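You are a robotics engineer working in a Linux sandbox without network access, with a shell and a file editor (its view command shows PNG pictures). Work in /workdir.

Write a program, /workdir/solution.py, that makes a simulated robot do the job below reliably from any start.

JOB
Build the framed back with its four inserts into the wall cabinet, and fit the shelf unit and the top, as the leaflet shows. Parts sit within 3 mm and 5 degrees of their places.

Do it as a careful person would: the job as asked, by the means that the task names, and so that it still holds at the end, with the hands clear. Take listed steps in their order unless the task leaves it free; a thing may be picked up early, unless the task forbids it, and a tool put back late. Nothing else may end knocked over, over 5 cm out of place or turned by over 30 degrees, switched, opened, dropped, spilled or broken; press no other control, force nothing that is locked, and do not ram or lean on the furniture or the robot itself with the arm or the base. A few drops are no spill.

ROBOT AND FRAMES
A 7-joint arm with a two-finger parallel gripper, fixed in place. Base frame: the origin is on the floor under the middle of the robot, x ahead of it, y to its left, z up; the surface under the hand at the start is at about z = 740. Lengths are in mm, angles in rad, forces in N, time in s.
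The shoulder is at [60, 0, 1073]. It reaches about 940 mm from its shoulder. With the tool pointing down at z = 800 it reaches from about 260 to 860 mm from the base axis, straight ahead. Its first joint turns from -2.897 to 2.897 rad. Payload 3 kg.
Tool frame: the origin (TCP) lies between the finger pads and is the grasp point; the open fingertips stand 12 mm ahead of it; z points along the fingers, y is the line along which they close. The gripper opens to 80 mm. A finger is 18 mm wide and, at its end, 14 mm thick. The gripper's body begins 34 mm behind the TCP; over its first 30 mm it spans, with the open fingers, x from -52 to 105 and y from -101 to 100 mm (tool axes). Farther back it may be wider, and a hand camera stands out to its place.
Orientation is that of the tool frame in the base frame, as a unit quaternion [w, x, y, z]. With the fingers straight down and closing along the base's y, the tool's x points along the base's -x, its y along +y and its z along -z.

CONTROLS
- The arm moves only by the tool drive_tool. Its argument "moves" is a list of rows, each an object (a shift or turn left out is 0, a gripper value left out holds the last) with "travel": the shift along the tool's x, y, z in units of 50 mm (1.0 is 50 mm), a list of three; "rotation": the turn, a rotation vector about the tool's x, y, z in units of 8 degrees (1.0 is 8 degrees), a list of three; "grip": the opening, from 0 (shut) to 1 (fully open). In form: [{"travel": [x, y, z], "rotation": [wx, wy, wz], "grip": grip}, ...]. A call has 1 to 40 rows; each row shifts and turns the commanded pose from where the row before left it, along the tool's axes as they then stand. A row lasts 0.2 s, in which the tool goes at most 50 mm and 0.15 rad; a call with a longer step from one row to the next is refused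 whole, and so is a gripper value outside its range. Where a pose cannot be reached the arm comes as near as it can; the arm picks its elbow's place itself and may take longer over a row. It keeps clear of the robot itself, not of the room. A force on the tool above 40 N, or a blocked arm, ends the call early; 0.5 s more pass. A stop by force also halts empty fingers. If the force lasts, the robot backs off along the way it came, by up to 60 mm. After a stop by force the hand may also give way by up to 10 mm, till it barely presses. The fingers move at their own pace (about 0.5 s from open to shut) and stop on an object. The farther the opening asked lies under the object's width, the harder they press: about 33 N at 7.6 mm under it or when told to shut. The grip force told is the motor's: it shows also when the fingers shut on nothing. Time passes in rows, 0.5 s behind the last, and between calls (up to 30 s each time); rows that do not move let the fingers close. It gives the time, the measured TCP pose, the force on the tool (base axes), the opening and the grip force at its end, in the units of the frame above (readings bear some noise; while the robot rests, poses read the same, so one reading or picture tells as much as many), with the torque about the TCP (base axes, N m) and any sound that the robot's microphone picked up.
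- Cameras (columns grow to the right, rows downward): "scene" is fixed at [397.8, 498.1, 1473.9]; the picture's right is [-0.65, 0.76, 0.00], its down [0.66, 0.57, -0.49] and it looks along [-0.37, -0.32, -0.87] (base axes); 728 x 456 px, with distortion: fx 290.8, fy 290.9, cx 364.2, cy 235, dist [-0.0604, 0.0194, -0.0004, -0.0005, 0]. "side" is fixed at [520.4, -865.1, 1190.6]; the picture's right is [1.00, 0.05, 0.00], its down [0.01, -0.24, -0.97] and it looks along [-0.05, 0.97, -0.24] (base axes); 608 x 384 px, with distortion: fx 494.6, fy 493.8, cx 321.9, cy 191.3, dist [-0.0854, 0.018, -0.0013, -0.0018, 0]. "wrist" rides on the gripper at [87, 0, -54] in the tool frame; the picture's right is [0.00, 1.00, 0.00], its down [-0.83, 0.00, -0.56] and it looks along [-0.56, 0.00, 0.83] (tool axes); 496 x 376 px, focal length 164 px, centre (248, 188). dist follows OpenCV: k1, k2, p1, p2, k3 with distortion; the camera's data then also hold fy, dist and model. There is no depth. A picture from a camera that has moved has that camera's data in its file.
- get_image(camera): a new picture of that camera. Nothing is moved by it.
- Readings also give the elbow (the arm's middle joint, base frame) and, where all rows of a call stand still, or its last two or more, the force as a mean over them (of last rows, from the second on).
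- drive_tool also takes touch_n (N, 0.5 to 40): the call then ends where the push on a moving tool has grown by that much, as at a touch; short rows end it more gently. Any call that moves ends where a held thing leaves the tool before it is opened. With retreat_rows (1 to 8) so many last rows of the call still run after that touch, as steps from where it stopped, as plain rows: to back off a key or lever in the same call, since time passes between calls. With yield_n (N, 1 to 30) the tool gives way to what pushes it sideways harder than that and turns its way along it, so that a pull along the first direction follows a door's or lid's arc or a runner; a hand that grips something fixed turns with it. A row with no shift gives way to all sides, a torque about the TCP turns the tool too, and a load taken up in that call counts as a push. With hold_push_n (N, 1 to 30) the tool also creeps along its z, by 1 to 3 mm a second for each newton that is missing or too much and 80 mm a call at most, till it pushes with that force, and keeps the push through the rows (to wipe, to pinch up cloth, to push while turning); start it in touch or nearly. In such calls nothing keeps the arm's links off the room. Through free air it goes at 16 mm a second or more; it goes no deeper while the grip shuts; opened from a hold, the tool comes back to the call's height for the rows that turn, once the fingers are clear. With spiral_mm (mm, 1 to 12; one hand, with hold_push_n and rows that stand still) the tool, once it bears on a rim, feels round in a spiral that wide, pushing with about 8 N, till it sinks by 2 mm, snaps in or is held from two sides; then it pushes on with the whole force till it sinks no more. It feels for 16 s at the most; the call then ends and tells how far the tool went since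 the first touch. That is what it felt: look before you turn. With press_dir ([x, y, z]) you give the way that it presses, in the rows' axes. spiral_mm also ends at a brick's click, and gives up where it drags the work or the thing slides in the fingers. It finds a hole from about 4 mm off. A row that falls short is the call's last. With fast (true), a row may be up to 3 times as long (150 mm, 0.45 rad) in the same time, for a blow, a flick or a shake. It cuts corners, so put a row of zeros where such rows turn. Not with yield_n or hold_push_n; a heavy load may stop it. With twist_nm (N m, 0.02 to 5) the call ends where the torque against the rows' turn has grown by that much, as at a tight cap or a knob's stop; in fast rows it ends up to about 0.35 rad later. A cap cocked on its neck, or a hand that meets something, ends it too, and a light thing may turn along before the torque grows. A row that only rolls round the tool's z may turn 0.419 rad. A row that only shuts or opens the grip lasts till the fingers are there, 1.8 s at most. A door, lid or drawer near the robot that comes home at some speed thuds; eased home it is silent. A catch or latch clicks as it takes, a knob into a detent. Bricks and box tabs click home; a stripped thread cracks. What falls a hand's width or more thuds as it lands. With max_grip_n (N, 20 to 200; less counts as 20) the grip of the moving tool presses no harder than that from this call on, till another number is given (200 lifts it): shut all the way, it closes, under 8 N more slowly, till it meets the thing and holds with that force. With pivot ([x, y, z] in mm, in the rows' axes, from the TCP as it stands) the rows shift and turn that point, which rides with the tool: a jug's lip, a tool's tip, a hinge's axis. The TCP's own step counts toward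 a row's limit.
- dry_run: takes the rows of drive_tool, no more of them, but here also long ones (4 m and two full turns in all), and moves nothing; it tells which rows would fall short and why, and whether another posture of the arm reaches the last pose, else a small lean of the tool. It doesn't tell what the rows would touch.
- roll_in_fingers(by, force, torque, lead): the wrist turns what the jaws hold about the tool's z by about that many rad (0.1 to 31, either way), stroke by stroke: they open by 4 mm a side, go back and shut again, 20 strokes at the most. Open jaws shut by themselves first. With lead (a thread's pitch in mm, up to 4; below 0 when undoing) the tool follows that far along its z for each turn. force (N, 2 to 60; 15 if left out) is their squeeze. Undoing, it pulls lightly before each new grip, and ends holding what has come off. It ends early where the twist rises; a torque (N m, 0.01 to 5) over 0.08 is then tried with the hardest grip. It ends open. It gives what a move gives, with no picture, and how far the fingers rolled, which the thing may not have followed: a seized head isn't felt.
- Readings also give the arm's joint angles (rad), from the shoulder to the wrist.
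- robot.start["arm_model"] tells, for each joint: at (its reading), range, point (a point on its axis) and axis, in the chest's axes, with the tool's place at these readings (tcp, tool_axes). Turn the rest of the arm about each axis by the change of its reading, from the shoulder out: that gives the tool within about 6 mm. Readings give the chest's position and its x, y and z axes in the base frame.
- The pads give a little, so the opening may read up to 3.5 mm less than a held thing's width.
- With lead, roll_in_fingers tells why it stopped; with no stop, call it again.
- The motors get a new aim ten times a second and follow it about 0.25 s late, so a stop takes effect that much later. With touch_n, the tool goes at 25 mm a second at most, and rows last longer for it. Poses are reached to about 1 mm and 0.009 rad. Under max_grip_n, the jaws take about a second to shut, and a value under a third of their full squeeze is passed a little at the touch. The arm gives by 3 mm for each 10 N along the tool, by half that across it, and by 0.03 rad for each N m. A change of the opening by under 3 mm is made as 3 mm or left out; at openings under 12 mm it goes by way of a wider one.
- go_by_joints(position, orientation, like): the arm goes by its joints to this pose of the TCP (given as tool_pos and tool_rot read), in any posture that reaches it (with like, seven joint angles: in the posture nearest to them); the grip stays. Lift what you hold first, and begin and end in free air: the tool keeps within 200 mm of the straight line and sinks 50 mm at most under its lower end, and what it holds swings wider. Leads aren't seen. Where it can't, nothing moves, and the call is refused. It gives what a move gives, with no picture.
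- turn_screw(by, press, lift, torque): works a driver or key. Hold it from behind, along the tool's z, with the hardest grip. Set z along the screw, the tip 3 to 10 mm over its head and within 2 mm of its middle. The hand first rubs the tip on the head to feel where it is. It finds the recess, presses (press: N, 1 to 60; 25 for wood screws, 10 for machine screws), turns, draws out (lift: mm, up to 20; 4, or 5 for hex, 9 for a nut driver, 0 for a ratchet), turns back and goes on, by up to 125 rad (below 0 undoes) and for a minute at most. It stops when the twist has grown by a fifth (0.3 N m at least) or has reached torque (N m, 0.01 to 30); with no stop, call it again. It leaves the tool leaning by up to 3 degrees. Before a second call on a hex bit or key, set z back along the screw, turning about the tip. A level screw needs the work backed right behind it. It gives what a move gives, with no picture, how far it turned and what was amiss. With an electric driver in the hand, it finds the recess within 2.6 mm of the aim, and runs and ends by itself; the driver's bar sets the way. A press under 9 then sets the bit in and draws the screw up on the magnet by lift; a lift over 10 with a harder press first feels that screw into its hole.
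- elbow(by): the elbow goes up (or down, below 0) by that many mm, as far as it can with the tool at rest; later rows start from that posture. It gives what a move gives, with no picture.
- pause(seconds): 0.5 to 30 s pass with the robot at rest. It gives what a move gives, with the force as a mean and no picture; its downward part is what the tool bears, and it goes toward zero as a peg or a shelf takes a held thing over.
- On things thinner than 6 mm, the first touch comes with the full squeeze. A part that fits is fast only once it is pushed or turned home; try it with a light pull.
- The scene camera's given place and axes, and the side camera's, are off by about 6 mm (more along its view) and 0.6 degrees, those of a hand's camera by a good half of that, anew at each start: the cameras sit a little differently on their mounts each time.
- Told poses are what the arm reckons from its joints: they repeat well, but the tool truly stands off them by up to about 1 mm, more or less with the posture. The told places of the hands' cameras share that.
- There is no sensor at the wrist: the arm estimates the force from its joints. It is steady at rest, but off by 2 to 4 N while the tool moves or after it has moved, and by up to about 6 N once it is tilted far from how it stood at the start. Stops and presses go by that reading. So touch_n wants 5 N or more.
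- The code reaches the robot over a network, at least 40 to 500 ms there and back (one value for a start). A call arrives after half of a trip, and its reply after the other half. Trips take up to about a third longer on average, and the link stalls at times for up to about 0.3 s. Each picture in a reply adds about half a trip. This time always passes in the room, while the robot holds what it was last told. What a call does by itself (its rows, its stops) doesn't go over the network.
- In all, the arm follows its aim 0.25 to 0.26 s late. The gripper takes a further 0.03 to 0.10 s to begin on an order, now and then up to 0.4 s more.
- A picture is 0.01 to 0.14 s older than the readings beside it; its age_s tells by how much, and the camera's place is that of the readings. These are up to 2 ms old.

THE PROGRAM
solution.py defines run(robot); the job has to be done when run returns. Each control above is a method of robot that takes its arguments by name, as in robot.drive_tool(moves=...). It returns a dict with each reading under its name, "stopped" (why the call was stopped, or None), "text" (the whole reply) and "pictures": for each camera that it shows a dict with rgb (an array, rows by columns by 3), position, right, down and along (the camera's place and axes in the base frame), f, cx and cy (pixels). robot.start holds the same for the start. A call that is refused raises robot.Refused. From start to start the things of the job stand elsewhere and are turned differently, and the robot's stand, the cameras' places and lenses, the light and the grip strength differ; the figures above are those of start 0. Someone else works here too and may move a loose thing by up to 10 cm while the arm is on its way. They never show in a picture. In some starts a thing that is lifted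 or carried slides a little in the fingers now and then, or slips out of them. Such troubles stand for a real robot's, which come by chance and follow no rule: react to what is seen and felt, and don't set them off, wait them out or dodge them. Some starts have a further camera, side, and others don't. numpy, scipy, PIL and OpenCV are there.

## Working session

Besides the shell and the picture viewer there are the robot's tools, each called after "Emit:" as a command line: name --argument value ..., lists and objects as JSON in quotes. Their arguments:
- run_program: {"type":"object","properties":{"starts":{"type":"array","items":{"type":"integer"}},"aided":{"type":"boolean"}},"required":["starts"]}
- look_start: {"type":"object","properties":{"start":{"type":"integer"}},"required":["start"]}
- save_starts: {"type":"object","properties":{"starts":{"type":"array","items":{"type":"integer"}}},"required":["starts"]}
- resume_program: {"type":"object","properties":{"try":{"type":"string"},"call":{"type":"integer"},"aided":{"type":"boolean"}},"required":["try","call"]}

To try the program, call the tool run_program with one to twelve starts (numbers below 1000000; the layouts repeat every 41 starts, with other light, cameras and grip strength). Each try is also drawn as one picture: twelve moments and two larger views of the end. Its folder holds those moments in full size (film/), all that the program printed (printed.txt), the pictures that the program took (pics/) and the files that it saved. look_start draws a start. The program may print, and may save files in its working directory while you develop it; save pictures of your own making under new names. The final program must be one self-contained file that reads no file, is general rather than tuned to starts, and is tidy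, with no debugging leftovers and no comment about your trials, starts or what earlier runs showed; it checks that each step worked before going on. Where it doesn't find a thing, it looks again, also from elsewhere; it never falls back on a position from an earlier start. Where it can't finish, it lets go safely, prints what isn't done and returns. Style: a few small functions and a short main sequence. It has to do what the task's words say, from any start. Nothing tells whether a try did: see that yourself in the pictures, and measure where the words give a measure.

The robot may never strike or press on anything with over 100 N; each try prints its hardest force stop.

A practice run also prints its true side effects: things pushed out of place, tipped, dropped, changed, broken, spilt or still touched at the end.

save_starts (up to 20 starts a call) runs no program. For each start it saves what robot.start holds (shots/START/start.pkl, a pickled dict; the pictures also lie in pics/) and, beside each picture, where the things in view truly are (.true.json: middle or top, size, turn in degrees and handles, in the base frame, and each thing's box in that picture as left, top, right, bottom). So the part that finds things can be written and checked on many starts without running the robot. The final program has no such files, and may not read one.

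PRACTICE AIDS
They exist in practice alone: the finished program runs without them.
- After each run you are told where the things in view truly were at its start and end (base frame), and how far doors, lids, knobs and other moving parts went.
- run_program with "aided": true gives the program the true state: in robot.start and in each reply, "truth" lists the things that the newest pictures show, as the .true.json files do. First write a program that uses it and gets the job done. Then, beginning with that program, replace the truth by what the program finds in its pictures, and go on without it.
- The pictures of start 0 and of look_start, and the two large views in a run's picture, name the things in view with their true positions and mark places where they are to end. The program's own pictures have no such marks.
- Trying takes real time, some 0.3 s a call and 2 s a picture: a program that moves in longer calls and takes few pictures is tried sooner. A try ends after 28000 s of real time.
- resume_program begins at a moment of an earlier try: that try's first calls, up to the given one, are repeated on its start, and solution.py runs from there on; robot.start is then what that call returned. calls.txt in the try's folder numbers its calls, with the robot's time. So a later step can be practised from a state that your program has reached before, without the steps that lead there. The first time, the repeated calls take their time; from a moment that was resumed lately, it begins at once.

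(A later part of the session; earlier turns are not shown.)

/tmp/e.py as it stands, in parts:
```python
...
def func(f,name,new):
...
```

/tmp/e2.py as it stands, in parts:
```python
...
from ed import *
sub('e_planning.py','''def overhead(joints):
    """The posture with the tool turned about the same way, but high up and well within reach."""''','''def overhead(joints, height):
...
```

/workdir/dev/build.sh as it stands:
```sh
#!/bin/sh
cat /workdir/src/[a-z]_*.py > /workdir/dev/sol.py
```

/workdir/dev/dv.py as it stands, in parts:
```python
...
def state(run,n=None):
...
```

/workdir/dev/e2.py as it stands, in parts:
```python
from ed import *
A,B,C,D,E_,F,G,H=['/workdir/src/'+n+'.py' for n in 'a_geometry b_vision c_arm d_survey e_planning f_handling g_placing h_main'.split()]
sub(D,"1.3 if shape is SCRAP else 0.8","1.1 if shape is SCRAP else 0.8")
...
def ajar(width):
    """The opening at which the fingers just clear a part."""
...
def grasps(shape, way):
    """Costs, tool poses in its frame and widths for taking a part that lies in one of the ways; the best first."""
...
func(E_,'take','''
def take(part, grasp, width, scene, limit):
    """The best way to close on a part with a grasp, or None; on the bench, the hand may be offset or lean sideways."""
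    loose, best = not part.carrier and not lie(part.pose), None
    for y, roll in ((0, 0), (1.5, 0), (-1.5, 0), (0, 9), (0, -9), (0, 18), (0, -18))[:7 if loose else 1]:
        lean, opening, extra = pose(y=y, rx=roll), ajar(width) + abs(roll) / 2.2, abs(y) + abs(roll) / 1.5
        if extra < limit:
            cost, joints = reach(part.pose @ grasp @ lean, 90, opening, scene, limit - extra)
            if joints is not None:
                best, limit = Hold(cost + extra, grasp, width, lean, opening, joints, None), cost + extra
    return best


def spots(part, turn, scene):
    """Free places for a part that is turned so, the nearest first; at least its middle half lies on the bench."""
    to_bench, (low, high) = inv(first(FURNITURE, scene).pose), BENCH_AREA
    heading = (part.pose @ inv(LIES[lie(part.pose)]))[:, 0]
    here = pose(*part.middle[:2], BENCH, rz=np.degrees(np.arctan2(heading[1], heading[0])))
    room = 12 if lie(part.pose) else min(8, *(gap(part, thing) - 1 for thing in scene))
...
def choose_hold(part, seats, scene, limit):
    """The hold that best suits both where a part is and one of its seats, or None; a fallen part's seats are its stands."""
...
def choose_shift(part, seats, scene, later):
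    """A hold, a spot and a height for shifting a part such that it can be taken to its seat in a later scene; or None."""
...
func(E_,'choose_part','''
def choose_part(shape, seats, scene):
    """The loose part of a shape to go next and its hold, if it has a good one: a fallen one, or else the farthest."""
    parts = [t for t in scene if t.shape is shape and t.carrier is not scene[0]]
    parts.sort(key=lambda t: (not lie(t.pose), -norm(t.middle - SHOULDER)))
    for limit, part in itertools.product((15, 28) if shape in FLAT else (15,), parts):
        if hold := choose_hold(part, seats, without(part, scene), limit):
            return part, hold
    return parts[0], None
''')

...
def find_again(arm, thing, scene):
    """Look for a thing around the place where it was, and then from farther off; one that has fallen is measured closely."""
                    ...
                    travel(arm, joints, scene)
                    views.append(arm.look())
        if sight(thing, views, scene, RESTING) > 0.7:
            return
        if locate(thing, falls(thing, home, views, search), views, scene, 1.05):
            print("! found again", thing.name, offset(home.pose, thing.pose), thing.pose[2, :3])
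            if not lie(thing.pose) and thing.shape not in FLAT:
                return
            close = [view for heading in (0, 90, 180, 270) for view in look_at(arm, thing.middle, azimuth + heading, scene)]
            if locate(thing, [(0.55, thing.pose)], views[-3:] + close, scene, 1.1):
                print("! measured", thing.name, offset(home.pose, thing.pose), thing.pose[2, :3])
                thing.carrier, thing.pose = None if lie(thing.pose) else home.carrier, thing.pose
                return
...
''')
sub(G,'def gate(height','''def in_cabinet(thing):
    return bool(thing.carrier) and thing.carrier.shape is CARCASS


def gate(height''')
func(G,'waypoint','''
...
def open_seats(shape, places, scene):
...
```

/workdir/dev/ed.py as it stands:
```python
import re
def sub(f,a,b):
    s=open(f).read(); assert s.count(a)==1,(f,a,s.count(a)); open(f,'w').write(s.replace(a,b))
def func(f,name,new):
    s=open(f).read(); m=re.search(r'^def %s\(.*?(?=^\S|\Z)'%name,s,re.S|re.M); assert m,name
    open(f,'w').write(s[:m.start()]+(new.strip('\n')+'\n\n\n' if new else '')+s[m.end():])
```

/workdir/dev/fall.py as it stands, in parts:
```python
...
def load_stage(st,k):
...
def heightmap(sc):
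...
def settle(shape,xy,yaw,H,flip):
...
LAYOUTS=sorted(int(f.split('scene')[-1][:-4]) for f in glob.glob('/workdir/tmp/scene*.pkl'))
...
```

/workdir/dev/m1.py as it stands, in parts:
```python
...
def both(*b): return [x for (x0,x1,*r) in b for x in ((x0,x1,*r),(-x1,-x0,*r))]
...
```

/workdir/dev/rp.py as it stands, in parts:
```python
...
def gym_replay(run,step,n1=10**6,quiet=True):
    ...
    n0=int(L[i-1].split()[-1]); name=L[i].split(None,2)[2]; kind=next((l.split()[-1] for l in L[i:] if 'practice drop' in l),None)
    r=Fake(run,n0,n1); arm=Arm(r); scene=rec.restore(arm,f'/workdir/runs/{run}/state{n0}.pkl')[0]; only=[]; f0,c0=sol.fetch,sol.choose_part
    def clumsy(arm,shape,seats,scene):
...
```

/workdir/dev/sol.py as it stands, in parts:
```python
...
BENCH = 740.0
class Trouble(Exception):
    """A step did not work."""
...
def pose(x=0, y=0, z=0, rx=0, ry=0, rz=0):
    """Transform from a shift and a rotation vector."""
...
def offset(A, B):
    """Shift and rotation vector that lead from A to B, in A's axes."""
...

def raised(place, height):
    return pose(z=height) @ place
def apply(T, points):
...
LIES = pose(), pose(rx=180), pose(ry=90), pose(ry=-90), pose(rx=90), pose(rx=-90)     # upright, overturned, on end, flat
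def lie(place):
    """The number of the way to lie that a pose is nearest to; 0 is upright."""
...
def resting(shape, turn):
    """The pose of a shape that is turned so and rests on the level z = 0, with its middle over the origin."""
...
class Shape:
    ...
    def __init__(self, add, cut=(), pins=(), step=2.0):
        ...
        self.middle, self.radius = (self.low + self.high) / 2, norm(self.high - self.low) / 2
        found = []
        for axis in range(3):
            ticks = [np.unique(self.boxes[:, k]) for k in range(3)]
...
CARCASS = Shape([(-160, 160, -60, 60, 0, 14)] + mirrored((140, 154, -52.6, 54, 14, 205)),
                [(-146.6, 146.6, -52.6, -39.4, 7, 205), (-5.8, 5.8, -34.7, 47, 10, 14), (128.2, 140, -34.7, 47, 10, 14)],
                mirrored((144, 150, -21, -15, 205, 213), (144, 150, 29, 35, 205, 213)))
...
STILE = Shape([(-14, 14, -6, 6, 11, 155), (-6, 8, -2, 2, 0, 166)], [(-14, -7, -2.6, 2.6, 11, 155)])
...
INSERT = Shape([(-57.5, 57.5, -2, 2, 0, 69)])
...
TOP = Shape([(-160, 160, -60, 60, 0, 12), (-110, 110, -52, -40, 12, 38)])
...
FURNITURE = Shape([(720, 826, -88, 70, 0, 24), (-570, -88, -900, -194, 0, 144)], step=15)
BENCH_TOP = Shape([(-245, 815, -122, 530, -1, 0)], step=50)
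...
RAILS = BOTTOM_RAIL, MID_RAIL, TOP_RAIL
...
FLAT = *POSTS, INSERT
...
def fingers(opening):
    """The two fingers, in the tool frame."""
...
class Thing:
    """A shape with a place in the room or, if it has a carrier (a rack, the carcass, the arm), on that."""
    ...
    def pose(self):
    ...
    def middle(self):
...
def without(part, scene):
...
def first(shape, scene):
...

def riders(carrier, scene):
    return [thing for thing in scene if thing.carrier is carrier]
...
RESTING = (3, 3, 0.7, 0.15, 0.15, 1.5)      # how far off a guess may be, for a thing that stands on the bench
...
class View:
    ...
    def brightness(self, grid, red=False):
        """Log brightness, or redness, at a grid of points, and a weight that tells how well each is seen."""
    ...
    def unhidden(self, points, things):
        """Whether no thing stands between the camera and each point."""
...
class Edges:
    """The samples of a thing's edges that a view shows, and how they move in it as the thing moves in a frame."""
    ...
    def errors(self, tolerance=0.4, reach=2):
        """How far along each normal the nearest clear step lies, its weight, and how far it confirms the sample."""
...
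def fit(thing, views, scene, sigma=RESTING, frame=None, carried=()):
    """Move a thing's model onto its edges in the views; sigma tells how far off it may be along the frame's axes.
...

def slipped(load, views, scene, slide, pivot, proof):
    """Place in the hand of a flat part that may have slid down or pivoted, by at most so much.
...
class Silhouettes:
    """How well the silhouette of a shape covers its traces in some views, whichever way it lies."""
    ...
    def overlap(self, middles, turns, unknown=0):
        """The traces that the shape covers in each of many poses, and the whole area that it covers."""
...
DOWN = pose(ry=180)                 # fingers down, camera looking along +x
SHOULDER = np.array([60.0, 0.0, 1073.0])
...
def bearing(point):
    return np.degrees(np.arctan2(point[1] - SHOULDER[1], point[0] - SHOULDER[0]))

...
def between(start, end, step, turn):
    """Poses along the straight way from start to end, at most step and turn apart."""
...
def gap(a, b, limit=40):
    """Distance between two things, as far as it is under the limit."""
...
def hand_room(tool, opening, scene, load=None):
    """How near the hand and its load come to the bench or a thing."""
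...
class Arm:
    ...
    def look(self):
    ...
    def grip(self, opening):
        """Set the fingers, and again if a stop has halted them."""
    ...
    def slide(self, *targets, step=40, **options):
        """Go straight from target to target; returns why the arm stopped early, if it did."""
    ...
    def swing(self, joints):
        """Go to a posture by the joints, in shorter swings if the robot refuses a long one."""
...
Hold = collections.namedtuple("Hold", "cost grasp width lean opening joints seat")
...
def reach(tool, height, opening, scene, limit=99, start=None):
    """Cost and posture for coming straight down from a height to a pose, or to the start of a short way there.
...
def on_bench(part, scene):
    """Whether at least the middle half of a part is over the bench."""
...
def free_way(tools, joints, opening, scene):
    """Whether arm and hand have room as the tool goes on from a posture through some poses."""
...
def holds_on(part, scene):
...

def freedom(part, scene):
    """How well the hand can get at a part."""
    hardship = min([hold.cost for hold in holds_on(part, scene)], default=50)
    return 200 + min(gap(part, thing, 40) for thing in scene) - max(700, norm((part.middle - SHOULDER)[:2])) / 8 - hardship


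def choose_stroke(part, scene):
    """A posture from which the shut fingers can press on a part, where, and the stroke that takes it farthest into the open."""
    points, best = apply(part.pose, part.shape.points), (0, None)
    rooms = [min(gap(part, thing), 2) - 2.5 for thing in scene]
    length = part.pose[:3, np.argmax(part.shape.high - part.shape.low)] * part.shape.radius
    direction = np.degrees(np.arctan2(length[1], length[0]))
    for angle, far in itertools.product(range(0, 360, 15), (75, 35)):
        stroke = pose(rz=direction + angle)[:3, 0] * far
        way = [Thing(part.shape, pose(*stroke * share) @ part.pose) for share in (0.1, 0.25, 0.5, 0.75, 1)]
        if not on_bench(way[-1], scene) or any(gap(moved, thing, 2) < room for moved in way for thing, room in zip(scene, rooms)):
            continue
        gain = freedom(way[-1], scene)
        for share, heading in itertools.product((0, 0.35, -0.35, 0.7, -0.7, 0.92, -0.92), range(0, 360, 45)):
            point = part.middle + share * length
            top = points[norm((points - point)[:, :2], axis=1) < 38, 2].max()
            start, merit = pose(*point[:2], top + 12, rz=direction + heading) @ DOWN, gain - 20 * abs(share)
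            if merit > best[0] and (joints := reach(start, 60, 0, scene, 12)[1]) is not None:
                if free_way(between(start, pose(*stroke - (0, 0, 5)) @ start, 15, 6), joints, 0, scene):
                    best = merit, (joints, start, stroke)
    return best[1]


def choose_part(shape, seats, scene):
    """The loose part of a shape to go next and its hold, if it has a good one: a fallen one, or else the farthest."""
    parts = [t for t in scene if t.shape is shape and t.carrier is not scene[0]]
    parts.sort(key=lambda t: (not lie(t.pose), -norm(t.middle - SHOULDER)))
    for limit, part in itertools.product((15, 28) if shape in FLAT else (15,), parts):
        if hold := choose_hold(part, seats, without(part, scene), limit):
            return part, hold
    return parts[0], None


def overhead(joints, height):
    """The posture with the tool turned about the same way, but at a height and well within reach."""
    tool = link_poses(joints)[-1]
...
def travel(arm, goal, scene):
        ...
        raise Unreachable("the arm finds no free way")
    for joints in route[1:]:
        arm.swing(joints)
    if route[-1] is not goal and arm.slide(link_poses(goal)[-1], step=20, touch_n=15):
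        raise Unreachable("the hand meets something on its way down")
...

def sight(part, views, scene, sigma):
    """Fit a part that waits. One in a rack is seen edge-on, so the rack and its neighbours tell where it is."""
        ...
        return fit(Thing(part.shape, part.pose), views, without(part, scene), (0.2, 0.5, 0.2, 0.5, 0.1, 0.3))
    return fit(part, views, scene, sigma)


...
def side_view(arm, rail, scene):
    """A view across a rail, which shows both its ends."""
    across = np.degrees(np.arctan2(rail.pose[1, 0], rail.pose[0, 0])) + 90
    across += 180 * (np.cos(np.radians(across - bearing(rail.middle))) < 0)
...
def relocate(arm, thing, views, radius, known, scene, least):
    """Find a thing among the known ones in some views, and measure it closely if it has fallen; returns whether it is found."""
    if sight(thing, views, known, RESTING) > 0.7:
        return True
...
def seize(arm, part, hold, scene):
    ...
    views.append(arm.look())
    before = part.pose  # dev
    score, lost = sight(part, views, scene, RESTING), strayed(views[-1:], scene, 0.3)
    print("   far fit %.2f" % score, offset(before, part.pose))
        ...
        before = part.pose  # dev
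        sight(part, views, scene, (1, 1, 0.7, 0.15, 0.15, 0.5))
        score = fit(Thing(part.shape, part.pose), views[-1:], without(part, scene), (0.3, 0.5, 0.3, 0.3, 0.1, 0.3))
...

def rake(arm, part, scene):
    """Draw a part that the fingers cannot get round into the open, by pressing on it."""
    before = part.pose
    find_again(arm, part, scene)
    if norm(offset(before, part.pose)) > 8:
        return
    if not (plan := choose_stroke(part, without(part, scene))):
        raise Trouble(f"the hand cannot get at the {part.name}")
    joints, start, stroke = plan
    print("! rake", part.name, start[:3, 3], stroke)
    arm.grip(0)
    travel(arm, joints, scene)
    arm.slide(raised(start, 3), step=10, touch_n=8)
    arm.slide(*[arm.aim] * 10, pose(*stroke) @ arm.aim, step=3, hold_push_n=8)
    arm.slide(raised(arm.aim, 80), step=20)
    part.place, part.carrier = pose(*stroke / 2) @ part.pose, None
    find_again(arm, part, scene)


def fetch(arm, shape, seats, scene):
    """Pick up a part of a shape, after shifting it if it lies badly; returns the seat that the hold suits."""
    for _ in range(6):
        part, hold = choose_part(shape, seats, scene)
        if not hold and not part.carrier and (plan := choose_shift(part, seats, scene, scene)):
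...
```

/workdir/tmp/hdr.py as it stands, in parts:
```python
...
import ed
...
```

```bash
cd /workdir; for s in 331 367; do sed -n '/put back/,$p' runs/037_start$s/log.txt | grep "far fit\|near fit\|hold\|slip\|   end" | head -5; done; cd dev; cat > t110.py <<'E'
from t109 import *
def parts(thing,views,scene):
    out=np.zeros(4)
    for v in views:
        e=Edges(v,thing,scene,np.eye(4))
        if len(e.edge):
            c=e.errors()[2]; cross=thing.shape.axis[np.searchsorted(thing.shape.edge,e.edge)]!=0
            out+=c[~cross].sum(),e.worth[~cross].sum(),c[cross].sum(),e.worth[cross].sum()
    return out
T=[]
for run,name,views,S in cases:
    if name=='shelf unit': continue
    sc=[Thing(SH[n],T_) for n,T_ in S]; part=next(t for t in sc if t.name==name); o=without(part,sc); fit(part,views,o)
    T.append((run[-3:],name,np.array([parts(Thing(part.shape,part.pose@pose(x)),views,o) for x in range(-110,111)])))
pickle.dump(T,open('/workdir/tmp/len_tab.pkl','wb'))
X=np.arange(-110,111)
for run,name,A in T:
    o=''
    for w in (1,3,6):
        m=A[:,0]-.5*A[:,1]+w*(A[:,2]-.5*A[:,3]); far=abs(X)>3; k=np.argmax(np.where(far,m,-1e9))
        o+=' | %4d %6.1f %6.1f %4d'%(X[m.argmax()],m[109:112].min(),m[109:112].min()-m[k],X[k])
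    print(run,name[:8].ljust(8),A[110].round(),o)
E
python3 t110.py
```

```text
   end [ 0.35  0.59 -1.14 -0.1  -0.02  0.13] left -1.0
   hold bottom rail 13.4 [  -0.      0.    -25.     37.42    0.   -176.07] [0. 0. 0. 0. 0. 0.]
   far fit 0.97 [-2.4  -0.12 -0.2  -0.04  0.13  0.15]
   near fit 0.97 [ 0.29 -0.17 -0.18 -0.04  0.03  0.01]
   end [-0.47  0.77 15.06  0.05 -0.03  0.01] left 15.1
   end [ 0.12  0.24 -1.39  0.    0.04  0.14] left -1.3
   hold middle rail 6.1 [-25.   0. -25.   0.  24.   0.] [0. 0. 0. 0. 0. 0.]
   far fit 0.91 [ 0.21 -0.18 -0.21 -0.02  0.02  0.14]
   near fit 0.94 [ 0.08  0.09 -0.05 -0.02  0.04  0.  ]
   end [-0.13  0.94 55.14 -0.14  0.07  0.06] left 55.3
331 bottom r [279. 286.   5.   5.]  |    0  130.4   -4.7   -4 |    0  133.1    0.2   -4 |    0  137.2    6.3    5
331 middle r [191. 195.   3.   3.]  |    3   93.9   -5.7    7 |    1   95.7   -1.4    7 |    1   98.2    4.9    7
331 top rail [117. 118.   1.   1.]  |   -2   58.3   -0.1   -4 |    0   58.7    0.7   -4 |    0   59.4    2.0   -4
331 top      [214. 216.   6.   7.]  |    0  104.7    1.2    4 |    0  103.6    3.4    8 |    0  102.0    5.9    8
337 bottom r [332. 335.   6.   6.]  |    1  167.3    2.5   -5 |    0  170.7    7.5   -5 |    0  175.7   14.9   -5
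337 middle r [240. 253.   2.   2.]  |    1  114.8    0.0    5 |    0  114.6    0.7  -15 |    0  114.3    1.4  -15
337 top rail [282. 287.   9.  10.]  |    0  140.9    5.1    4 |    0  144.9   14.0   10 |    0  150.8   26.5   10
342 bottom r [184. 188.   8.   8.]  |   -1   93.5   -0.6   15 |   -1   95.2    2.3   15 |    0   96.8    5.7   15
342 middle r [191. 211.   2.   4.]  |    1   85.9  -18.2    6 |    1   85.3  -16.5    6 |    1   84.5  -13.8    6
342 top rail [287. 295.   8.   8.]  |    0  141.6    5.9    4 |    0  145.4   15.7    4 |    0  151.3   30.3    4
342 top      [231. 242.  31.  33.]  |    0   96.7    2.9   -4 |    0   70.6   -3.3  -26 |    0   31.3  -22.3  -33
345 bottom r [305. 309.   9.  10.]  |    0  146.2   -0.4   -5 |    0  139.8   -3.3   -5 |    0  130.4   -7.6   -5
345 middle r [242. 249.   3.   4.]  |    4  116.5   -2.8    4 |    0  116.9   -1.7    4 |    0  117.4   -0.2    4
345 top rail [296. 305.   9.  10.]  |  -16  144.6   -8.6  -16 |    0  147.0    2.8  -16 |    0  150.6   19.8  -16
345 top      [200. 205.  12.  14.]  |    0   99.7    6.7   -6 |    0  105.4   22.1   -6 |    0  113.9   44.4  -12
352 middle r [189. 195.   3.   5.]  |  -24   90.0  -12.7  -24 |  -24   89.8   -9.9  -24 |    0   89.5   -5.9  -24
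352 top rail [277. 279.   8.   9.]  |    0  139.5    4.5    5 |    0  143.0   15.1    5 |    0  148.0   29.1   -4
352 top      [205. 212.   8.   9.]  |    0   99.2    5.0    5 |    0   99.5   12.0  -11 |    0  100.0   20.8  -11
355 bottom r [243. 249.   5.   6.]  |  -11  116.1  -30.4  -11 |  -11  118.2  -22.7  -11 |    0  121.5  -11.3  -13
356 middle r [172. 181.   5.   6.]  |    5   82.0  -15.4    5 |    6   84.4  -13.6    6 |    6   87.8  -11.1    6
356 top rail [286. 288.   9.  10.]  |    0  142.9    4.2    4 |    0  145.3   13.3    4 |    0  148.8   26.0   10
356 top      [207. 217.   8.  10.]  |    0   99.2    5.0   -4 |    0   99.1   10.3   10 |    0   99.1   18.0   10
357 bottom r [187. 190.   5.   5.]  |    2   85.8   -8.0   -6 |    0   84.8   -7.7    6 |    0   83.3   -7.3    6
357 middle r [246. 262.   7.   8.]  |    0  104.2   -8.2    4 |    0  104.8   -5.3    4 |    0  105.1   -1.6    4
359 middle r [189. 195.   4.   4.]  |   -3   92.9   -6.6   -7 |   -3   95.7   -1.6   -7 |    0   98.0    3.9   -5
361 bottom r [227. 243.   4.   6.]  |    0  102.7   -4.4   13 |    0  103.7    0.5   17 |    0  105.2    7.7   17
361 middle r [259. 277.   3.   4.]  |    0  118.9   -1.8   -6 |    0  118.7   -0.1   -6 |    0  118.4    2.5   -6
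361 top rail [206. 208.   6.   6.]  |    0  103.4    1.5    4 |    0  106.9    8.5    4 |    0  112.2   19.1    4
361 top      [215. 223.  31.  31.]  |    0   93.5    4.8   -4 |    0   72.8   15.2   -4 |    0   41.0    2.3  -48
367 middle r [253. 260.   4.   5.]  |    0  123.0    1.1   -4 |    0  123.7    3.6   -4 |    0  124.6    7.3   -4
367 top rail [164. 167.   6.   6.]  |  -17   81.6  -15.9  -17 |  -17   85.1   -8.8  -17 |    0   90.4    1.8  -17
367 top      [196. 201.  11.  13.]  |    0   97.9    6.3   14 |    0  106.0   16.8   14 |    0  117.4   32.0   14
```

```bash
cd /workdir/dev; cat > t111.py <<'E'
from t109 import *
X=np.arange(-110,111.)
def ends(part,views,scene):
    """evidence by the cross edges alone"""
    sh=part.shape; i=(sh.axis!=0)&(abs(sh.points[:,0])>sh.high[0]-7); out=0
    for v in views:
        j=np.flatnonzero(i); j=j[v.unhidden(apply(part.pose,sh.points[j]+.03*sh.outward[j]),[part])]
        P=sh.points[j]+X[:,None,None]*(1,0,0); inward=-np.sign(sh.points[j,:1])*(1,0,0)
        (a,wa),(b,wb)=(v.brightness(apply(part.pose,P+k*inward)) for k in (1,-1))
        d=(a-b)*(wa>0)*(wb>0); out=out+(np.abs(d)/(abs(d)+.15)*np.where(d>0,1,.35)).sum(1)
    return out
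for run,name,views,S in cases:
    if name=='shelf unit': continue
    sc=[Thing(SH[n],T_) for n,T_ in S]; part=next(t for t in sc if t.name==name); o=without(part,sc); fit(part,views,o); t0=time.time()
    si=Silhouettes(part.shape,views,o); c,a=si.overlap(part.middle+X[:,None]*part.pose[:3,0],np.repeat(part.pose[None,:3,:3],len(X),0)); m=c/a
    e=ends(part,views,o); k=np.argmax(np.where(abs(X)>3,e,0)); both=e/e.max()+4*m
    print(run[-3:],name[:8].ljust(8),'sil %4d'%X[m.argmax()],m[[40,80,103,110,117,140,180]],'ends %4d %.1f %.1f at %4d'%(X[e.argmax()],e[109:112].max(),e[k],X[k]),'both',X[both.argmax()],'%.1f'%(time.time()-t0))
E
python3 t111.py
```

```text
331 bottom r sil   -1 [0.07 0.03 0.13 0.17 0.15 0.12 0.04] ends    0 26.4 16.0 at   24 both 0.0 0.0
331 middle r sil  -22 [ 0.07  0.12  0.12  0.13  0.09  0.05 -0.22] ends    0 27.4 25.0 at   87 both 0.0 0.0
331 top rail sil   -3 [0.16 0.2  0.25 0.26 0.25 0.24 0.22] ends   -1 7.6 4.7 at   14 both -1.0 0.0
331 top      sil    7 [0.6  0.69 0.71 0.72 0.76 0.65 0.48] ends   -1 11.2 7.5 at   50 both -1.0 0.0
337 bottom r sil    3 [0.36 0.49 0.61 0.64 0.62 0.54 0.34] ends    0 36.7 11.2 at   78 both 0.0 0.0
337 middle r sil   19 [0.09 0.12 0.13 0.15 0.16 0.15 0.04] ends    2 9.5 7.0 at    4 both 2.0 0.0
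337 top rail sil   -2 [0.46 0.61 0.72 0.75 0.74 0.66 0.58] ends    0 30.1 5.2 at   10 both 0.0 0.0
342 bottom r sil  108 [0.07 0.18 0.28 0.3  0.3  0.31 0.28] ends    0 26.4 12.7 at  -82 both 0.0 0.0
342 middle r sil   23 [0.36 0.41 0.46 0.46 0.45 0.46 0.23] ends    1 23.6 10.6 at   -4 both 1.0 0.0
342 top rail sil    0 [0.46 0.56 0.7  0.73 0.69 0.64 0.52] ends    0 34.1 7.2 at  -63 both 0.0 0.0
342 top      sil    0 [0.6  0.69 0.75 0.81 0.75 0.7  0.55] ends    0 50.0 3.7 at   38 both 0.0 0.0
345 bottom r sil    0 [0.29 0.34 0.39 0.44 0.39 0.35 0.33] ends    0 25.2 11.8 at   82 both 0.0 0.0
345 middle r sil   -1 [0.19 0.27 0.34 0.38 0.35 0.26 0.05] ends    1 30.0 13.0 at    4 both 1.0 0.0
345 top rail sil    3 [0.46 0.56 0.63 0.64 0.6  0.52 0.47] ends    0 23.4 10.5 at   23 both 0.0 0.0
345 top      sil   -1 [0.62 0.61 0.64 0.66 0.65 0.65 0.56] ends    0 22.6 5.4 at  -77 both -1.0 0.0
352 middle r sil    0 [0.07 0.17 0.26 0.3  0.29 0.21 0.07] ends   -1 35.3 22.2 at -109 both 0.0 0.0
352 top rail sil    2 [0.4  0.52 0.56 0.58 0.55 0.45 0.28] ends    0 28.0 8.4 at   81 both 0.0 0.0
352 top      sil  -28 [0.58 0.7  0.65 0.66 0.64 0.64 0.63] ends    0 12.1 6.8 at  -47 both 0.0 0.0
355 bottom r sil   -3 [0.22 0.28 0.35 0.35 0.3  0.19 0.17] ends    0 24.7 12.5 at   57 both 0.0 0.0
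356 middle r sil   -4 [-0.08 -0.04  0.06  0.08  0.08  0.08  0.04] ends   -4 23.1 26.3 at   -4 both -4.0 0.0
356 top rail sil   -3 [0.45 0.52 0.62 0.65 0.61 0.54 0.47] ends    0 32.8 8.5 at   31 both 0.0 0.0
356 top      sil    8 [0.58 0.66 0.71 0.71 0.74 0.65 0.61] ends   -1 11.6 5.3 at   45 both -1.0 0.0
357 bottom r sil    0 [ 0.13  0.07  0.21  0.25  0.22  0.13 -0.02] ends    0 27.9 15.5 at  -39 both 0.0 0.0
357 middle r sil   -1 [0.19 0.41 0.49 0.53 0.46 0.41 0.3 ] ends    0 43.5 21.3 at   99 both 0.0 0.0
359 middle r sil    1 [0.11 0.2  0.24 0.28 0.27 0.2  0.09] ends   -1 28.6 16.7 at  -89 both -1.0 0.0
361 bottom r sil    2 [0.24 0.28 0.32 0.32 0.28 0.18 0.08] ends    0 23.9 7.7 at   -5 both 0.0 0.0
361 middle r sil    1 [0.28 0.23 0.35 0.4  0.39 0.28 0.19] ends   -1 27.1 16.1 at   70 both -1.0 0.0
361 top rail sil    2 [0.38 0.49 0.56 0.58 0.53 0.44 0.31] ends    0 20.8 10.2 at  103 both 1.0 0.0
361 top      sil    2 [0.47 0.58 0.63 0.7  0.68 0.6  0.52] ends    0 50.3 5.8 at  -39 both 0.0 0.0
367 middle r sil    0 [0.25 0.38 0.51 0.53 0.49 0.44 0.33] ends    0 37.9 20.1 at    4 both 0.0 0.0
367 top rail sil   -1 [0.29 0.27 0.33 0.36 0.34 0.32 0.2 ] ends    0 18.9 11.7 at   92 both 0.0 0.0
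367 top      sil   18 [0.53 0.61 0.66 0.67 0.67 0.61 0.63] ends    0 20.9 8.1 at  103 both 0.0 0.0
```

```bash
cd /workdir; (cat tmp/hdr.py; cat <<'E'
sub('b_vision','''def slipped(load,''','''def slid(part, views):
    """The shift along its length that puts a long part's ends where some views show them; its long edges fit anywhere."""
    shape, axis = part.shape, np.argmax(part.shape.high - part.shape.low)
    along, shifts, evidence = shape.points[:, axis] - shape.middle[axis], np.arange(-110, 111), 0
    ends = np.flatnonzero((shape.axis != axis) & (abs(along) > abs(along).max() - 12))
    for view in views:
        i = ends[view.unhidden(apply(part.pose, shape.points[ends] + 0.03 * shape.outward[ends]), [part])]
        if len(i):
            grids = [shape.points[i] + np.eye(3)[axis] * (shifts[:, None] + side * np.sign(along[i]))[..., None] for side in (-1, 1)]
            (inner, seen), (outer, also_seen) = (view.brightness(apply(part.pose, grid)) for grid in grids)
            step = (inner - outer) * (seen * also_seen > 0)
            evidence += (np.maximum(step, -0.35 * step) / (abs(step) + 0.15)).sum(1)
    print("   slid", shifts[evidence.argmax()], "%.1f %.1f" % (evidence.max(), evidence[abs(shifts) < 3].max()))
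    return np.eye(3)[axis] * shifts[evidence.argmax()] * (evidence.max() > 1.3 * evidence[abs(shifts) < 3].max() + 3)


def slipped(load,''')
sub('f_handling','''    return fit(part, views, scene, sigma)
''','''    score = fit(part, views, scene, sigma)
    if part.shape in (*RAILS, STILE, TOP) and (shift := slid(part, views)).any():
        part.pose = part.pose @ pose(*shift)
        return fit(part, views, scene, sigma)
    return score
''')
sub('f_handling','''    views.append(arm.look())
    before = part.pose  # dev
    score, lost = sight(part, views, scene, RESTING), strayed(views[-1:], scene, 0.3)
    print("   far fit %.2f" % score, offset(before, part.pose))
    if score > 0.5 and not lost and not arm.slide(raised(part.pose @ hold.grasp @ hold.lean, 40), step=10, touch_n=15):
        views.append(arm.look())
        before = part.pose  # dev
        sight(part, views, scene, (1, 1, 0.7, 0.15, 0.15, 0.5))
        score = fit(Thing(part.shape, part.pose), views[-1:], without(part, scene), (0.3, 0.5, 0.3, 0.3, 0.1, 0.3))
''','''    views.append(arm.look())
    before, expected = part.pose, part.middle
    score, lost = sight(part, views, scene, RESTING), strayed(views[-1:], scene, 0.3)
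    print("   far fit %.2f" % score, offset(before, part.pose))
    there = score > 0.5 and not lost and norm(part.middle - expected) < 15
    if there and not arm.slide(raised(part.pose @ hold.grasp @ hold.lean, 40), step=10, touch_n=15):
        views.append(arm.look())
        before = part.pose  # dev
        sight(part, views, scene, (1, 1, 0.7, 0.15, 0.15, 0.5), False)
        score = fit(Thing(part.shape, part.pose), views[-1:], without(part, scene), (0.3, 0.5, 0.3, 0.3, 0.1, 0.3))
''')
sub('f_handling','''    before, expected = part.pose, part.middle
    score, lost = sight(part, views, scene, RESTING), strayed''','''    before = part.pose  # dev
    expected, score, lost = part.middle, sight(part, views, scene), strayed''')
sub('f_handling','''sight(part, views, scene, (1, 1, 0.7, 0.15, 0.15, 0.5), False)''','''sight(part, views, scene, (1, 1, 0.7, 0.15, 0.15, 0.5))''')
sub('f_handling','''def sight(part, views, scene, sigma):''','''def sight(part, views, scene, sigma=RESTING):''')
sub('f_handling','''    if part.shape in (*RAILS, STILE, TOP) and (shift''','''    if sigma is RESTING and part.shape in (*RAILS, STILE, TOP) and (shift''')
sub('f_handling','''sight(thing, views, known, RESTING) > 0.7''','''sight(thing, views, known) > 0.7''')

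func('e_planning','take','''def take(part, grasp, width, scene, limit):
    """The best way to close on a part with a grasp, or None; on a loose one, the hand may be offset or lean sideways."""
    loose, best = not part.carrier and width < 40, None
    for y, roll in ((0, 0), (1.5, 0), (-1.5, 0), (0, 9), (0, -9), (0, 18), (0, -18))[:7 if loose else 1]:
        lean, opening, extra = pose(y=y, rx=roll), ajar(width) + abs(roll) / 2.2, abs(y) + abs(roll) / 1.5
        if extra < limit:
            cost, joints = reach(part.pose @ grasp @ lean, 90, opening, scene, limit - extra)
            if joints is not None:
                best, limit = Hold(cost + extra, grasp, width, lean, opening, joints, None), cost + extra
    return best
''')
func('e_planning','freedom','''def freedom(part, scene):
    """How well the hand can get at a part."""
    holds = (take(part, grasp, width, scene, 16) for _, grasp, width in grasps(part.shape, lie(part.pose)))
    hardship = next((hold.cost for hold in holds if hold), 60)
    return min(gap(part, thing, 40) for thing in scene) - max(700, norm((part.middle - SHOULDER)[:2])) / 8 - hardship


def strokes(part, scene):
    """The shifts over the bench for which a part has room, with how much each frees it; the best first."""
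    found, rooms = [], [min(gap(part, thing), 2) - 2.5 for thing in scene]
    lengthwise = part.pose[:3, np.argmax(part.shape.high - part.shape.low)]
    for angle in np.degrees(np.arctan2(lengthwise[1], lengthwise[0])) + np.arange(0, 360, 15):
        for far in range(12, 301, 12):
            stroke = far * pose(rz=angle)[:3, 0]
            moved = Thing(part.shape, pose(*stroke) @ part.pose)
            if not on_bench(moved, scene) or any(gap(moved, thing, 2) < room for thing, room in zip(scene, rooms)):
                break
            if far in (36, 72, 120, 180, 240, 300):
                found.append((freedom(moved, scene) - far / 12, stroke))
    return sorted(found, key=lambda f: -f[0])


def touches(part, stroke):
    """Costs and tool poses for the shut fingers to come down on a part, or just behind it, before a stroke; the best first."""
    frame = pose(*part.middle[:2], rz=np.degrees(np.arctan2(stroke[1], stroke[0])))
    points, found = apply(inv(frame) @ part.pose, part.shape.points), []
    lengthwise = (inv(frame) @ part.pose)[:3, np.argmax(part.shape.high - part.shape.low)] * part.shape.radius
    leans = [(0, 0), *itertools.product((22, 45), range(0, 360, 45))]
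    for (lean, azimuth), heading in itertools.product(leans, range(0, 360, 90)):
        turn = pose(rz=azimuth) @ pose(ry=lean) @ pose(rz=heading - azimuth) @ DOWN
        tips = apply(turn, fingers(0).points)
        lowest = tips[tips[:, 2] < tips[:, 2].min() + 1].mean(0)
        for y in (0, 9, -9, 20, -20):
            if len(band := points[abs(points[:, 1] - y) < 12]):
                rear = band[band[:, 0] < band[:, 0].min() + 8]
                z = max(BENCH + 1.3, rear[:, 2].min() * 0.7 + rear[:, 2].max() * 0.3) - tips[:, 2].min()
                x = rear[:, 0].min() - 5 - tips[tips[:, 2] + z < band[:, 2].max() + 5, 0].max()
                found.append((lean / 5 + abs(y) / 3, frame @ pose(x, y - lowest[1], z) @ turn, False))
        for share in (0, 0.35, -0.35, 0.7, -0.7, 0.92, -0.92) if norm(stroke) < 130 else ():
            x, y, _ = share * lengthwise
            top = points[norm(points[:, :2] - (x, y), axis=1) < 38, 2].max()
            found.append((20 + lean / 5 + 20 * abs(share), frame @ pose(*(x, y, top) - lowest) @ turn, True))
    return sorted(found, key=lambda f: f[0])
''')
func('e_planning','choose_stroke','''def choose_stroke(part, scene):
    """How the shut fingers can push or draw a part farthest into the open: posture, start, stroke and whether they press on it."""
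    best, plan = freedom(part, scene) - 60, None
    for gain, stroke in strokes(part, scene)[:30]:
        for cost, start, pressing in touches(part, stroke):
            if gain - cost <= best:
                break
            joints = reach(start, 60, 0, scene if pressing else scene + [part], 16)[1]
            if joints is not None and free_way(between(start, pose(*stroke) @ start, 15, 6), joints, 0, scene):
                best, plan = gain - cost, (joints, start, stroke, pressing)
    return plan
''')
func('e_planning','choose_part','''def choose_part(shape, seats, scene):
    """The loose part of a shape to go next and its hold, if it has a good one: a fallen one, or else the farthest."""
    parts = sorted((t for t in scene if t.shape is shape and not in_cabinet(t)), key=lambda t: -norm(t.middle - SHOULDER))
    parts = [part for part in parts if lie(part.pose) or not part.carrier] or parts
    for limit, part in itertools.product((15, 28) if shape in FLAT else (15,), parts):
        if hold := choose_hold(part, seats, without(part, scene), limit):
            return part, hold
    return parts[0], None
''')
sub('g_placing','''def in_cabinet(thing):
    return bool(thing.carrier) and thing.carrier.shape is CARCASS


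''','')
sub('a_geometry','''def riders(carrier, scene):''','''def in_cabinet(thing):
    return bool(thing.carrier) and thing.carrier.shape is CARCASS


def riders(carrier, scene):''')
func('f_handling','rake','''def rake(arm, part, scene):
    """Push a part that the fingers cannot get round into the open, or draw it there by pressing on it."""
    before = part.pose
    find_again(arm, part, scene)
    if norm(offset(before, part.pose)) > 8:
        return
    if not (plan := choose_stroke(part, without(part, scene))):
        raise Trouble(f"the hand cannot get at the {part.name}")
    joints, start, stroke, pressing = plan
    print("! rake", part.name, start[:3, 3], start[:3, 2], stroke, pressing)
    arm.grip(0)
    travel(arm, joints, scene)
    arm.slide(raised(start, 3 * pressing), step=10, touch_n=8)
    if pressing:
        arm.slide(*[arm.aim] * 10, pose(*stroke) @ arm.aim, step=3, hold_push_n=8)
    else:
        arm.slide(pose(*stroke) @ raised(arm.aim, 0.5), step=5, touch_n=10)
    moved = (arm.pose - start)[:2, 3] / (1 + pressing)
    arm.slide(pose(*-5 * stroke / norm(stroke)) @ raised(arm.aim, 5), raised(arm.aim, 80), step=20)
    part.place, part.carrier = pose(*moved) @ part.pose, None
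    find_again(arm, part, scene)
''')
sub('f_handling','''    for _ in range(6):
        part, hold = choose_part''','''    for _ in range(9):
        part, hold = choose_part''')
sub('e_planning','''    for joints in route[1:]:
        arm.swing(joints)
''','''    for start, end in zip(route, route[1:]):    # the robot may take a way of its own on a long swing, which a load cannot afford
        for joints in np.linspace(start, end, 2 + int(abs(end - start).max() / 0.8) * bool(arm.load))[1:]:
            arm.swing(joints)
''')
E
) > tmp/e2.py; python3 tmp/e2.py; dev/build.sh; cd dev; cat > t105.py <<'E'
from rp import *
for s,shape in ((355,STILE),(357,INSERT),(359,INSERT)):
    a,sc=state(f'037_start{s}'); part=next(t for t in sc if t.shape is shape and not t.carrier); o=without(part,sc)
    sh,pl=next(x for x in (FRAME+FILLING)[::-1] if x[0] is shape); seats=open_seats(sh,pl,sc)
    t0=time.time(); H=holds_on(part,o); print(s,'holds',len(H),[round(h.cost,1) for h in H[:8]],round(time.time()-t0,1))
    t0=time.time(); p=choose_shift(part,seats,sc,sc); print('  shift',p and (p[0].name,p[1].cost,p[2].middle,p[3]),round(time.time()-t0,1))
    t0=time.time(); S=strokes(part,o); print('  now',freedom(part,o),[(round(g),(inv(sc[0].pose)[:2,:3]@st).round()) for g,st in S[:6]],len(S),round(time.time()-t0,1))
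    t0=time.time(); p=choose_stroke(part,o); C=inv(sc[0].pose); print('  stroke',p and ((C@p[1])[:3,3],(C@p[1])[:3,2],C[:3,:3]@p[2],p[3]),round(time.time()-t0,1))
E
python3 t105.py 2>&1 | cut -c1-330
```

```text
355 holds 20 [np.float64(11.1), np.float64(11.1), np.float64(11.2), np.float64(11.2), np.float64(11.4), np.float64(11.5), np.float64(11.5), np.float64(11.7)] 1.0
  shift ('stile', np.float64(12.976264234472422), array([266.81, 563.48, 746.  ]), None) 4.9
  now -117.49093153018931 [(-118, array([-35.,  -8.])), (-156, array([-36.,   2.])), (-158, array([-34.,  11.])), (-160, array([-30.,  19.])), (-163, array([-24.,  27.])), (-163, array([-49.,  53.]))] 16 6.2
  stroke (array([-227.83,  128.43,   60.93]), array([ 0., -0., -1.]), array([-35.14,  -7.81,   0.  ]), False) 6.7
357 holds 0 [] 2.1
  shift None 1.8
  now -147.96899936071506 [(-62, array([ -87., -158.])), (-62, array([ -43., -175.])), (-63, array([-173.,  -50.])), (-64, array([   2., -120.])), (-64, array([-125., -130.])), (-65, array([ -29., -116.]))] 46 59.4
  stroke (array([ 45.27, -63.69,  84.22]), array([-0.01,  0.71, -0.71]), array([   2.33, -119.98,    0.15]), True) 67.7
359 holds 0 [] 0.2
  shift None 0.0
  now -147.5015587988057 [(-120, array([  0., -36.])), (-121, array([ -9., -35.])), (-121, array([  9., -35.])), (-123, array([ 62., -36.])), (-125, array([-18., -31.])), (-125, array([ 18., -31.]))] 23 1.6
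  stroke (array([-105.62,  -87.93,   21.77]), array([-0.19,  0.32, -0.93]), array([116.02, -30.64,   0.05]), False) 5.9
```

```bash
cd /workdir/dev; cat > t112.py <<'E'
from rp import *
a,sc=state('037_start359'); part=next(t for t in sc if t.shape is INSERT and not t.carrier); o=without(part,sc); C=inv(sc[0].pose)
for g,st in strokes(part,o): 
    m=Thing(INSERT,pose(*st)@part.pose); print(round(g),(C[:2,:3]@st).round(),apply(inv(first(FURNITURE,sc).pose),m.middle).round(),[round(h.cost) for h in holds_on(m,o)][:4], max(round(hand_room(m.pose@g_,ajar(w),o),1) for c,g_,w in grasps(INSERT,4)))
im=plan_view(sc,s=.8); cv2.imwrite('/workdir/tmp/a.png',im[200:900,100:800,::-1])
E
python3 t112.py
```

```text
-120 [  0. -36.] [ 326. -120.   10.] [] -5.1
-121 [ -9. -35.] [ 317. -120.   10.] [] -5.3
-121 [  9. -35.] [ 336. -118.   10.] [] -7.6
-123 [ 62. -36.] [ 389. -116.   10.] [] -5.3
-125 [-18. -31.] [ 308. -117.   10.] [] -6.1
-125 [ 18. -31.] [ 344. -114.   10.] [] -6.5
-130 [-25. -26.] [ 300. -111.   10.] [] -6.3
-131 [ 26. -25.] [ 351. -108.   10.] [] -5.9
-132 [116. -31.] [ 442. -107.   10.] [] -6.0
-138 [-31. -18.] [ 294. -104.   10.] [] -6.5
-138 [ 31. -18.] [ 356. -100.   10.] [] -5.7
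-140 [-69. -19.] [ 256. -108.   10.] [] -3.6
-141 [ 70. -18.] [395. -98.  10.] [] -5.3
-146 [-35.  -9.] [290. -96.  10.] [] -5.1
-147 [35. -9.] [359. -91.  10.] [] -5.0
-150 [-36.  -0.] [288. -87.  10.] [] -5.0
-151 [36.  0.] [360. -82.  10.] [] -5.0
-153 [-72.  -0.] [252. -89.  10.] [] -5.1
-154 [72.  0.] [396. -79.  10.] [] -5.3
-157 [-120.   -0.] [204. -93.  10.] [] -3.6
-158 [120.   0.] [444. -76.  10.] [] -5.7
-162 [-180.   -1.] [144. -97.  10.] [] -3.5
-163 [174. -46.] [ 501. -118.   10.] [] -3.5
```

```bash
cd /workdir; (cat tmp/hdr.py; cat <<'E'
sub('e_planning','''def spots(part, turn, scene):
    """Free places on the bench for a part that is turned so, the nearest first."""
    heading = (part.pose @ inv(LIES[lie(part.pose)]))[:, 0]
    here = pose(*part.middle[:2], BENCH, rz=np.degrees(np.arctan2(heading[1], heading[0])))
''','''def ground(part):
    """The frame on the bench under a part."""
    return pose(*part.middle[:2], BENCH, rz=direction((part.pose @ inv(LIES[lie(part.pose)]))[:, 0]))


def spots(part, turn, scene):
    """Free places on the bench for a part that is turned so, the nearest first."""
    here = ground(part)
''')
sub('c_arm','''    return np.degrees(np.arctan2(point[1] - SHOULDER[1], point[0] - SHOULDER[0]))''','''    return direction(point[:2] - SHOULDER[:2])''')
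sub('a_geometry','''def raised(place, height):''','''def direction(vector):
    """Which way a vector points, as seen from above."""
    return np.degrees(np.arctan2(vector[1], vector[0]))


def raised(place, height):''')
sub('f_handling','np.degrees(np.arctan2(rail.pose[1, 0], rail.pose[0, 0])) + 90','direction(rail.pose[:, 0]) + 90')
sub('a_geometry','''        found = []
        for axis in range(3):''','''        self.long, found = np.argmax(self.high - self.low), []
        for axis in range(3):''')
sub('b_vision','part.shape, np.argmax(part.shape.high - part.shape.low)','part.shape, part.shape.long')
func('e_planning','freedom','''def freedom(part, scene):
    """How well the hand can get at a part, and how safe it is from the bench's edge."""
    holds = (take(part, grasp, width, scene, 16) for _, grasp, width in grasps(part.shape, lie(part.pose)))
    hardship = next((hold.cost for hold in holds if hold), 80)
    middle = apply(inv(first(FURNITURE, scene).pose), part.middle)
    brink = min(50, *(middle - BENCH_TOP.low)[:2], *(BENCH_TOP.high - middle)[:2])
    return min(gap(part, thing, 30) for thing in scene) + brink - max(700, norm((part.middle - SHOULDER)[:2])) / 8 - hardship
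''')
func('e_planning','strokes','''def strokes(part, scene):
    """The shifts over the bench for which a part has room, with how free each leaves it; the best first."""
    found, rooms = [], [min(gap(part, thing), 2) - 2.5 for thing in scene]
    settled = ground(part) @ resting(part.shape, LIES[lie(part.pose) or 4 * (part.shape in FLAT)])
    for angle in direction(part.pose[:, part.shape.long]) + np.arange(0, 360, 15):
        for far in range(12, 301, 12):
            stroke = far * pose(rz=angle)[:3, 0]
            moved = Thing(part.shape, pose(*stroke) @ part.pose)
            if not on_bench(moved, scene) or any(gap(moved, thing, 2) < room for thing, room in zip(scene, rooms)):
                break
            if far in (36, 72, 120, 180, 240, 300):
                found.append((freedom(Thing(part.shape, pose(*stroke) @ settled), scene) - far / 8, stroke))
    return sorted(found, key=lambda f: -f[0])
''')
sub('e_planning','rz=np.degrees(np.arctan2(stroke[1], stroke[0])))','rz=direction(stroke))')
sub('e_planning','[:3, np.argmax(part.shape.high - part.shape.low)] * part','[:3, part.shape.long] * part')
sub('f_handling','step=3, hold_push_n=8)','step=3, hold_push_n=8, press_dir=list(-start[2, :3]))')
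E
) > tmp/e2.py; python3 tmp/e2.py; dev/build.sh; cd dev; python3 t105.py 2>&1 | cut -c1-330; grep -n "arctan2" ../src/*.py
```

```text
355 holds 20 [np.float64(11.1), np.float64(11.1), np.float64(11.2), np.float64(11.2), np.float64(11.4), np.float64(11.5), np.float64(11.5), np.float64(11.7)] 0.9
  shift ('stile', np.float64(12.976264234472422), array([266.81, 563.48, 746.  ]), None) 4.7
  now -67.49093153018931 [(-144, array([-35.,  -8.])), (-145, array([-36.,   2.])), (-146, array([-34.,  11.])), (-147, array([-30.,  19.])), (-147, array([ 2., 36.])), (-147, array([-24.,  27.]))] 16 4.6
  stroke None 5.0
357 holds 0 [] 2.0
  shift None 1.7
  now -117.96899936071506 [(-33, array([  33., -115.])), (-33, array([ -58., -105.])), (-35, array([ -29., -116.])), (-36, array([   2., -120.])), (-42, array([-154.,  -93.])), (-48, array([-231.,  -67.]))] 46 4.1
  stroke (array([ 41.46, -64.55,  85.72]), array([-0.36,  0.6 , -0.71]), array([ -28.8 , -116.49,    0.1 ]), True) 11.4
359 holds 0 [] 0.1
  shift None 0.1
  now -129.76579676457735 [(-89, array([-120.,   -0.])), (-99, array([-180.,   -1.])), (-120, array([174., -46.])), (-135, array([36.,  0.])), (-137, array([72.,  0.])), (-138, array([35., -9.]))] 23 1.6
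  stroke (array([  50.49, -108.47,   15.41]), array([ 0.,  0., -1.]), array([-120.  ,   -0.43,   -0.06]), False) 2.3
../src/a_geometry.py:51:    return np.degrees(np.arctan2(vector[1], vector[0]))
```

```bash
cd /workdir/dev; cat > t113.py <<'E'
"""planner coverage for falls in and around the carcass"""
from fall import *
def solve_case(sc,part,seats):
    o=without(part,sc); H=heightmap(o); log=[]
    for k in range(5):
        if choose_hold(part,seats,o,15): return log+['hold']
        if p:=choose_shift(part,seats,sc,sc): return log+['shift' if p[0] is part else 'other']
        if choose_hold(part,seats,o,28): return log+['hold28']
        p=choose_stroke(part,o)
        if not p: return log+['STUCK']
        log.append(('press' if p[3] else 'push')+'%d'%norm(p[2]))
        xy=part.middle[:2]+p[2][:2]*(.5 if p[3] else 1); T=settle(part.shape,xy,direction(part.pose[:,part.shape.long]),H,0)
        part.place=T if T is not None else pose(*xy-part.middle[:2])@part.pose
    return log+['LONG']
if __name__=='__main__':
  res=[]; seed=int(sys.argv[1]); dice=np.random.default_rng(seed); n=0
  while n<int(sys.argv[2]):
    st=int(dice.choice(LAYOUTS)); k=int(dice.choice([1,3,4,5,8,9,10,10]))
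    try: sc,part,_=load_stage(st,k)
    except Exception: continue
    H=heightmap(without(part,sc)); xy=apply(sc[0].pose,(dice.uniform(-200,200),dice.uniform(-140,110),0))[:2]
    T=settle(part.shape,xy,dice.uniform(0,360),H,dice.integers(2))
    if T is None or not on_bench(Thing(part.shape,T),sc): continue
    part.place,part.carrier=T,None
    if min(gap(part,t) for t in without(part,sc))<-1: continue
    sh,pl=next(s for s in (FRAME+FILLING)[::1 if k<8 else -1] if s[0] is part.shape); t0=time.time(); n+=1
    with contextlib.redirect_stdout(io.StringIO()): r=solve_case(sc,part,open_seats(sh,pl,sc))
    print(st,k,part.name,apply(inv(sc[0].pose)@T,part.shape.middle).round(),round(direction((inv(sc[0].pose)@T)[:,part.shape.long])),r,round(time.time()-t0),flush=True)
    res.append((st,k,T,r)); pickle.dump(res,open(f'/workdir/tmp/near{seed}.pkl','wb'))
E
(timeout 560 python3 t113.py 0 30 > ../tmp/n0.txt 2>&1 &) ; timeout 560 python3 t113.py 1 30 > ../tmp/n1.txt 2>&1; sleep 5; cat ../tmp/n0.txt ../tmp/n1.txt
```

```text
34 9 insert [ -92. -130.    8.] -135 ['shift'] 4
15 5 insert [156.  94.  13.] 172 ['other'] 3
23 8 muntin [-80.  28.  21.] -66 ['push36', 'press36', 'push36', 'STUCK'] 88
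14 5 insert [12. 56. 16.] 39 ['shift'] 1
29 9 insert [ 173. -111.   17.] -57 ['press119', 'shift'] 5
38 10 insert [ 187. -136.   12.] -5 ['push72', 'shift'] 1
39 10 insert [-140.  103.    3.] 3 ['shift'] 0
25 1 stile [93. 14. 31.] -115 ['shift'] 5
7 10 insert [-110. -109.   19.] 148 ['push72', 'hold'] 1
13 1 stile [38. 72. 37.] -82 ['push36', 'push36', 'push36', 'push36', 'push36', 'LONG'] 340
32 5 insert [ 164. -129.    5.] -16 ['push72', 'shift'] 2
14 10 insert [-196.  -49.   17.] -82 ['hold'] 0
21 10 insert [-74. -94.  22.] 13 ['push120', 'shift'] 4
32 4 insert [183.  91.  11.] -43 ['press36', 'push36', 'push36', 'push36', 'push36', 'LONG'] 60
23 10 insert [-101. -105.   40.] -77 ['shift'] 1
26 10 insert [-42.  88.  16.] -104 ['hold'] 0
3 1 stile [-0. 46. 20.] -66 ['hold'] 0
13 10 insert [  90. -118.    2.] -172 ['push72', 'hold'] 3
36 4 insert [-171. -122.   20.] -5 ['hold'] 0
11 1 stile [-16. -13.  36.] -24 ['STUCK'] 22
8 1 stile [ 31. -91.  26.] 157 ['hold'] 0
17 8 muntin [-127.  101.    6.] 138 ['hold'] 0
31 1 stile [ -19. -106.    6.] -174 ['push36', 'push36', 'push36', 'push36', 'push36', 'LONG'] 27
36 3 muntin [-95.  48.  20.] 143 ['push36', 'push36', 'STUCK'] 83
15 1 stile [ 11. -25.  39.] 65 ['hold'] 0
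32 1 stile [115. -92.  24.] 157 ['hold28'] 7
12 3 muntin [-167.   74.   15.] 170 ['shift'] 4
24 10 insert [ 185. -102.    2.] 43 ['hold'] 0
9 3 muntin [107. -87.   7.] -22 ['press72', 'shift'] 7
23 1 stile [-63.  -4.  35.] -67 ['hold'] 0
9 10 insert [  79. -108.    3.] 174 ['push36', 'shift'] 2
18 8 muntin [ -5. -87.  24.] -94 ['shift'] 2
18 1 stile [ -3. 103.  14.] -39 ['hold28'] 11
18 9 insert [-23. -88.  19.] -176 ['push180', 'hold'] 7
0 10 insert [200. -75.  42.] -9 ['hold'] 0
26 9 insert [ -89. -106.   41.] 71 ['hold'] 0
36 10 insert [ -73. -135.    1.] -20 ['hold'] 0
39 3 muntin [-45. -55.  42.] -2 ['hold'] 0
5 1 stile [ -14. -117.   25.] -89 ['push72', 'push36', 'push36', 'push36', 'push36', 'LONG'] 204
2 3 muntin [58. 97.  6.] -7 ['push36', 'push36', 'push36', 'push36', 'push36', 'LONG'] 108
39 10 insert [-174.  -98.    3.] 143 ['hold'] 0
1 10 insert [-145.  106.   10.] 39 ['push36', 'hold'] 4
```

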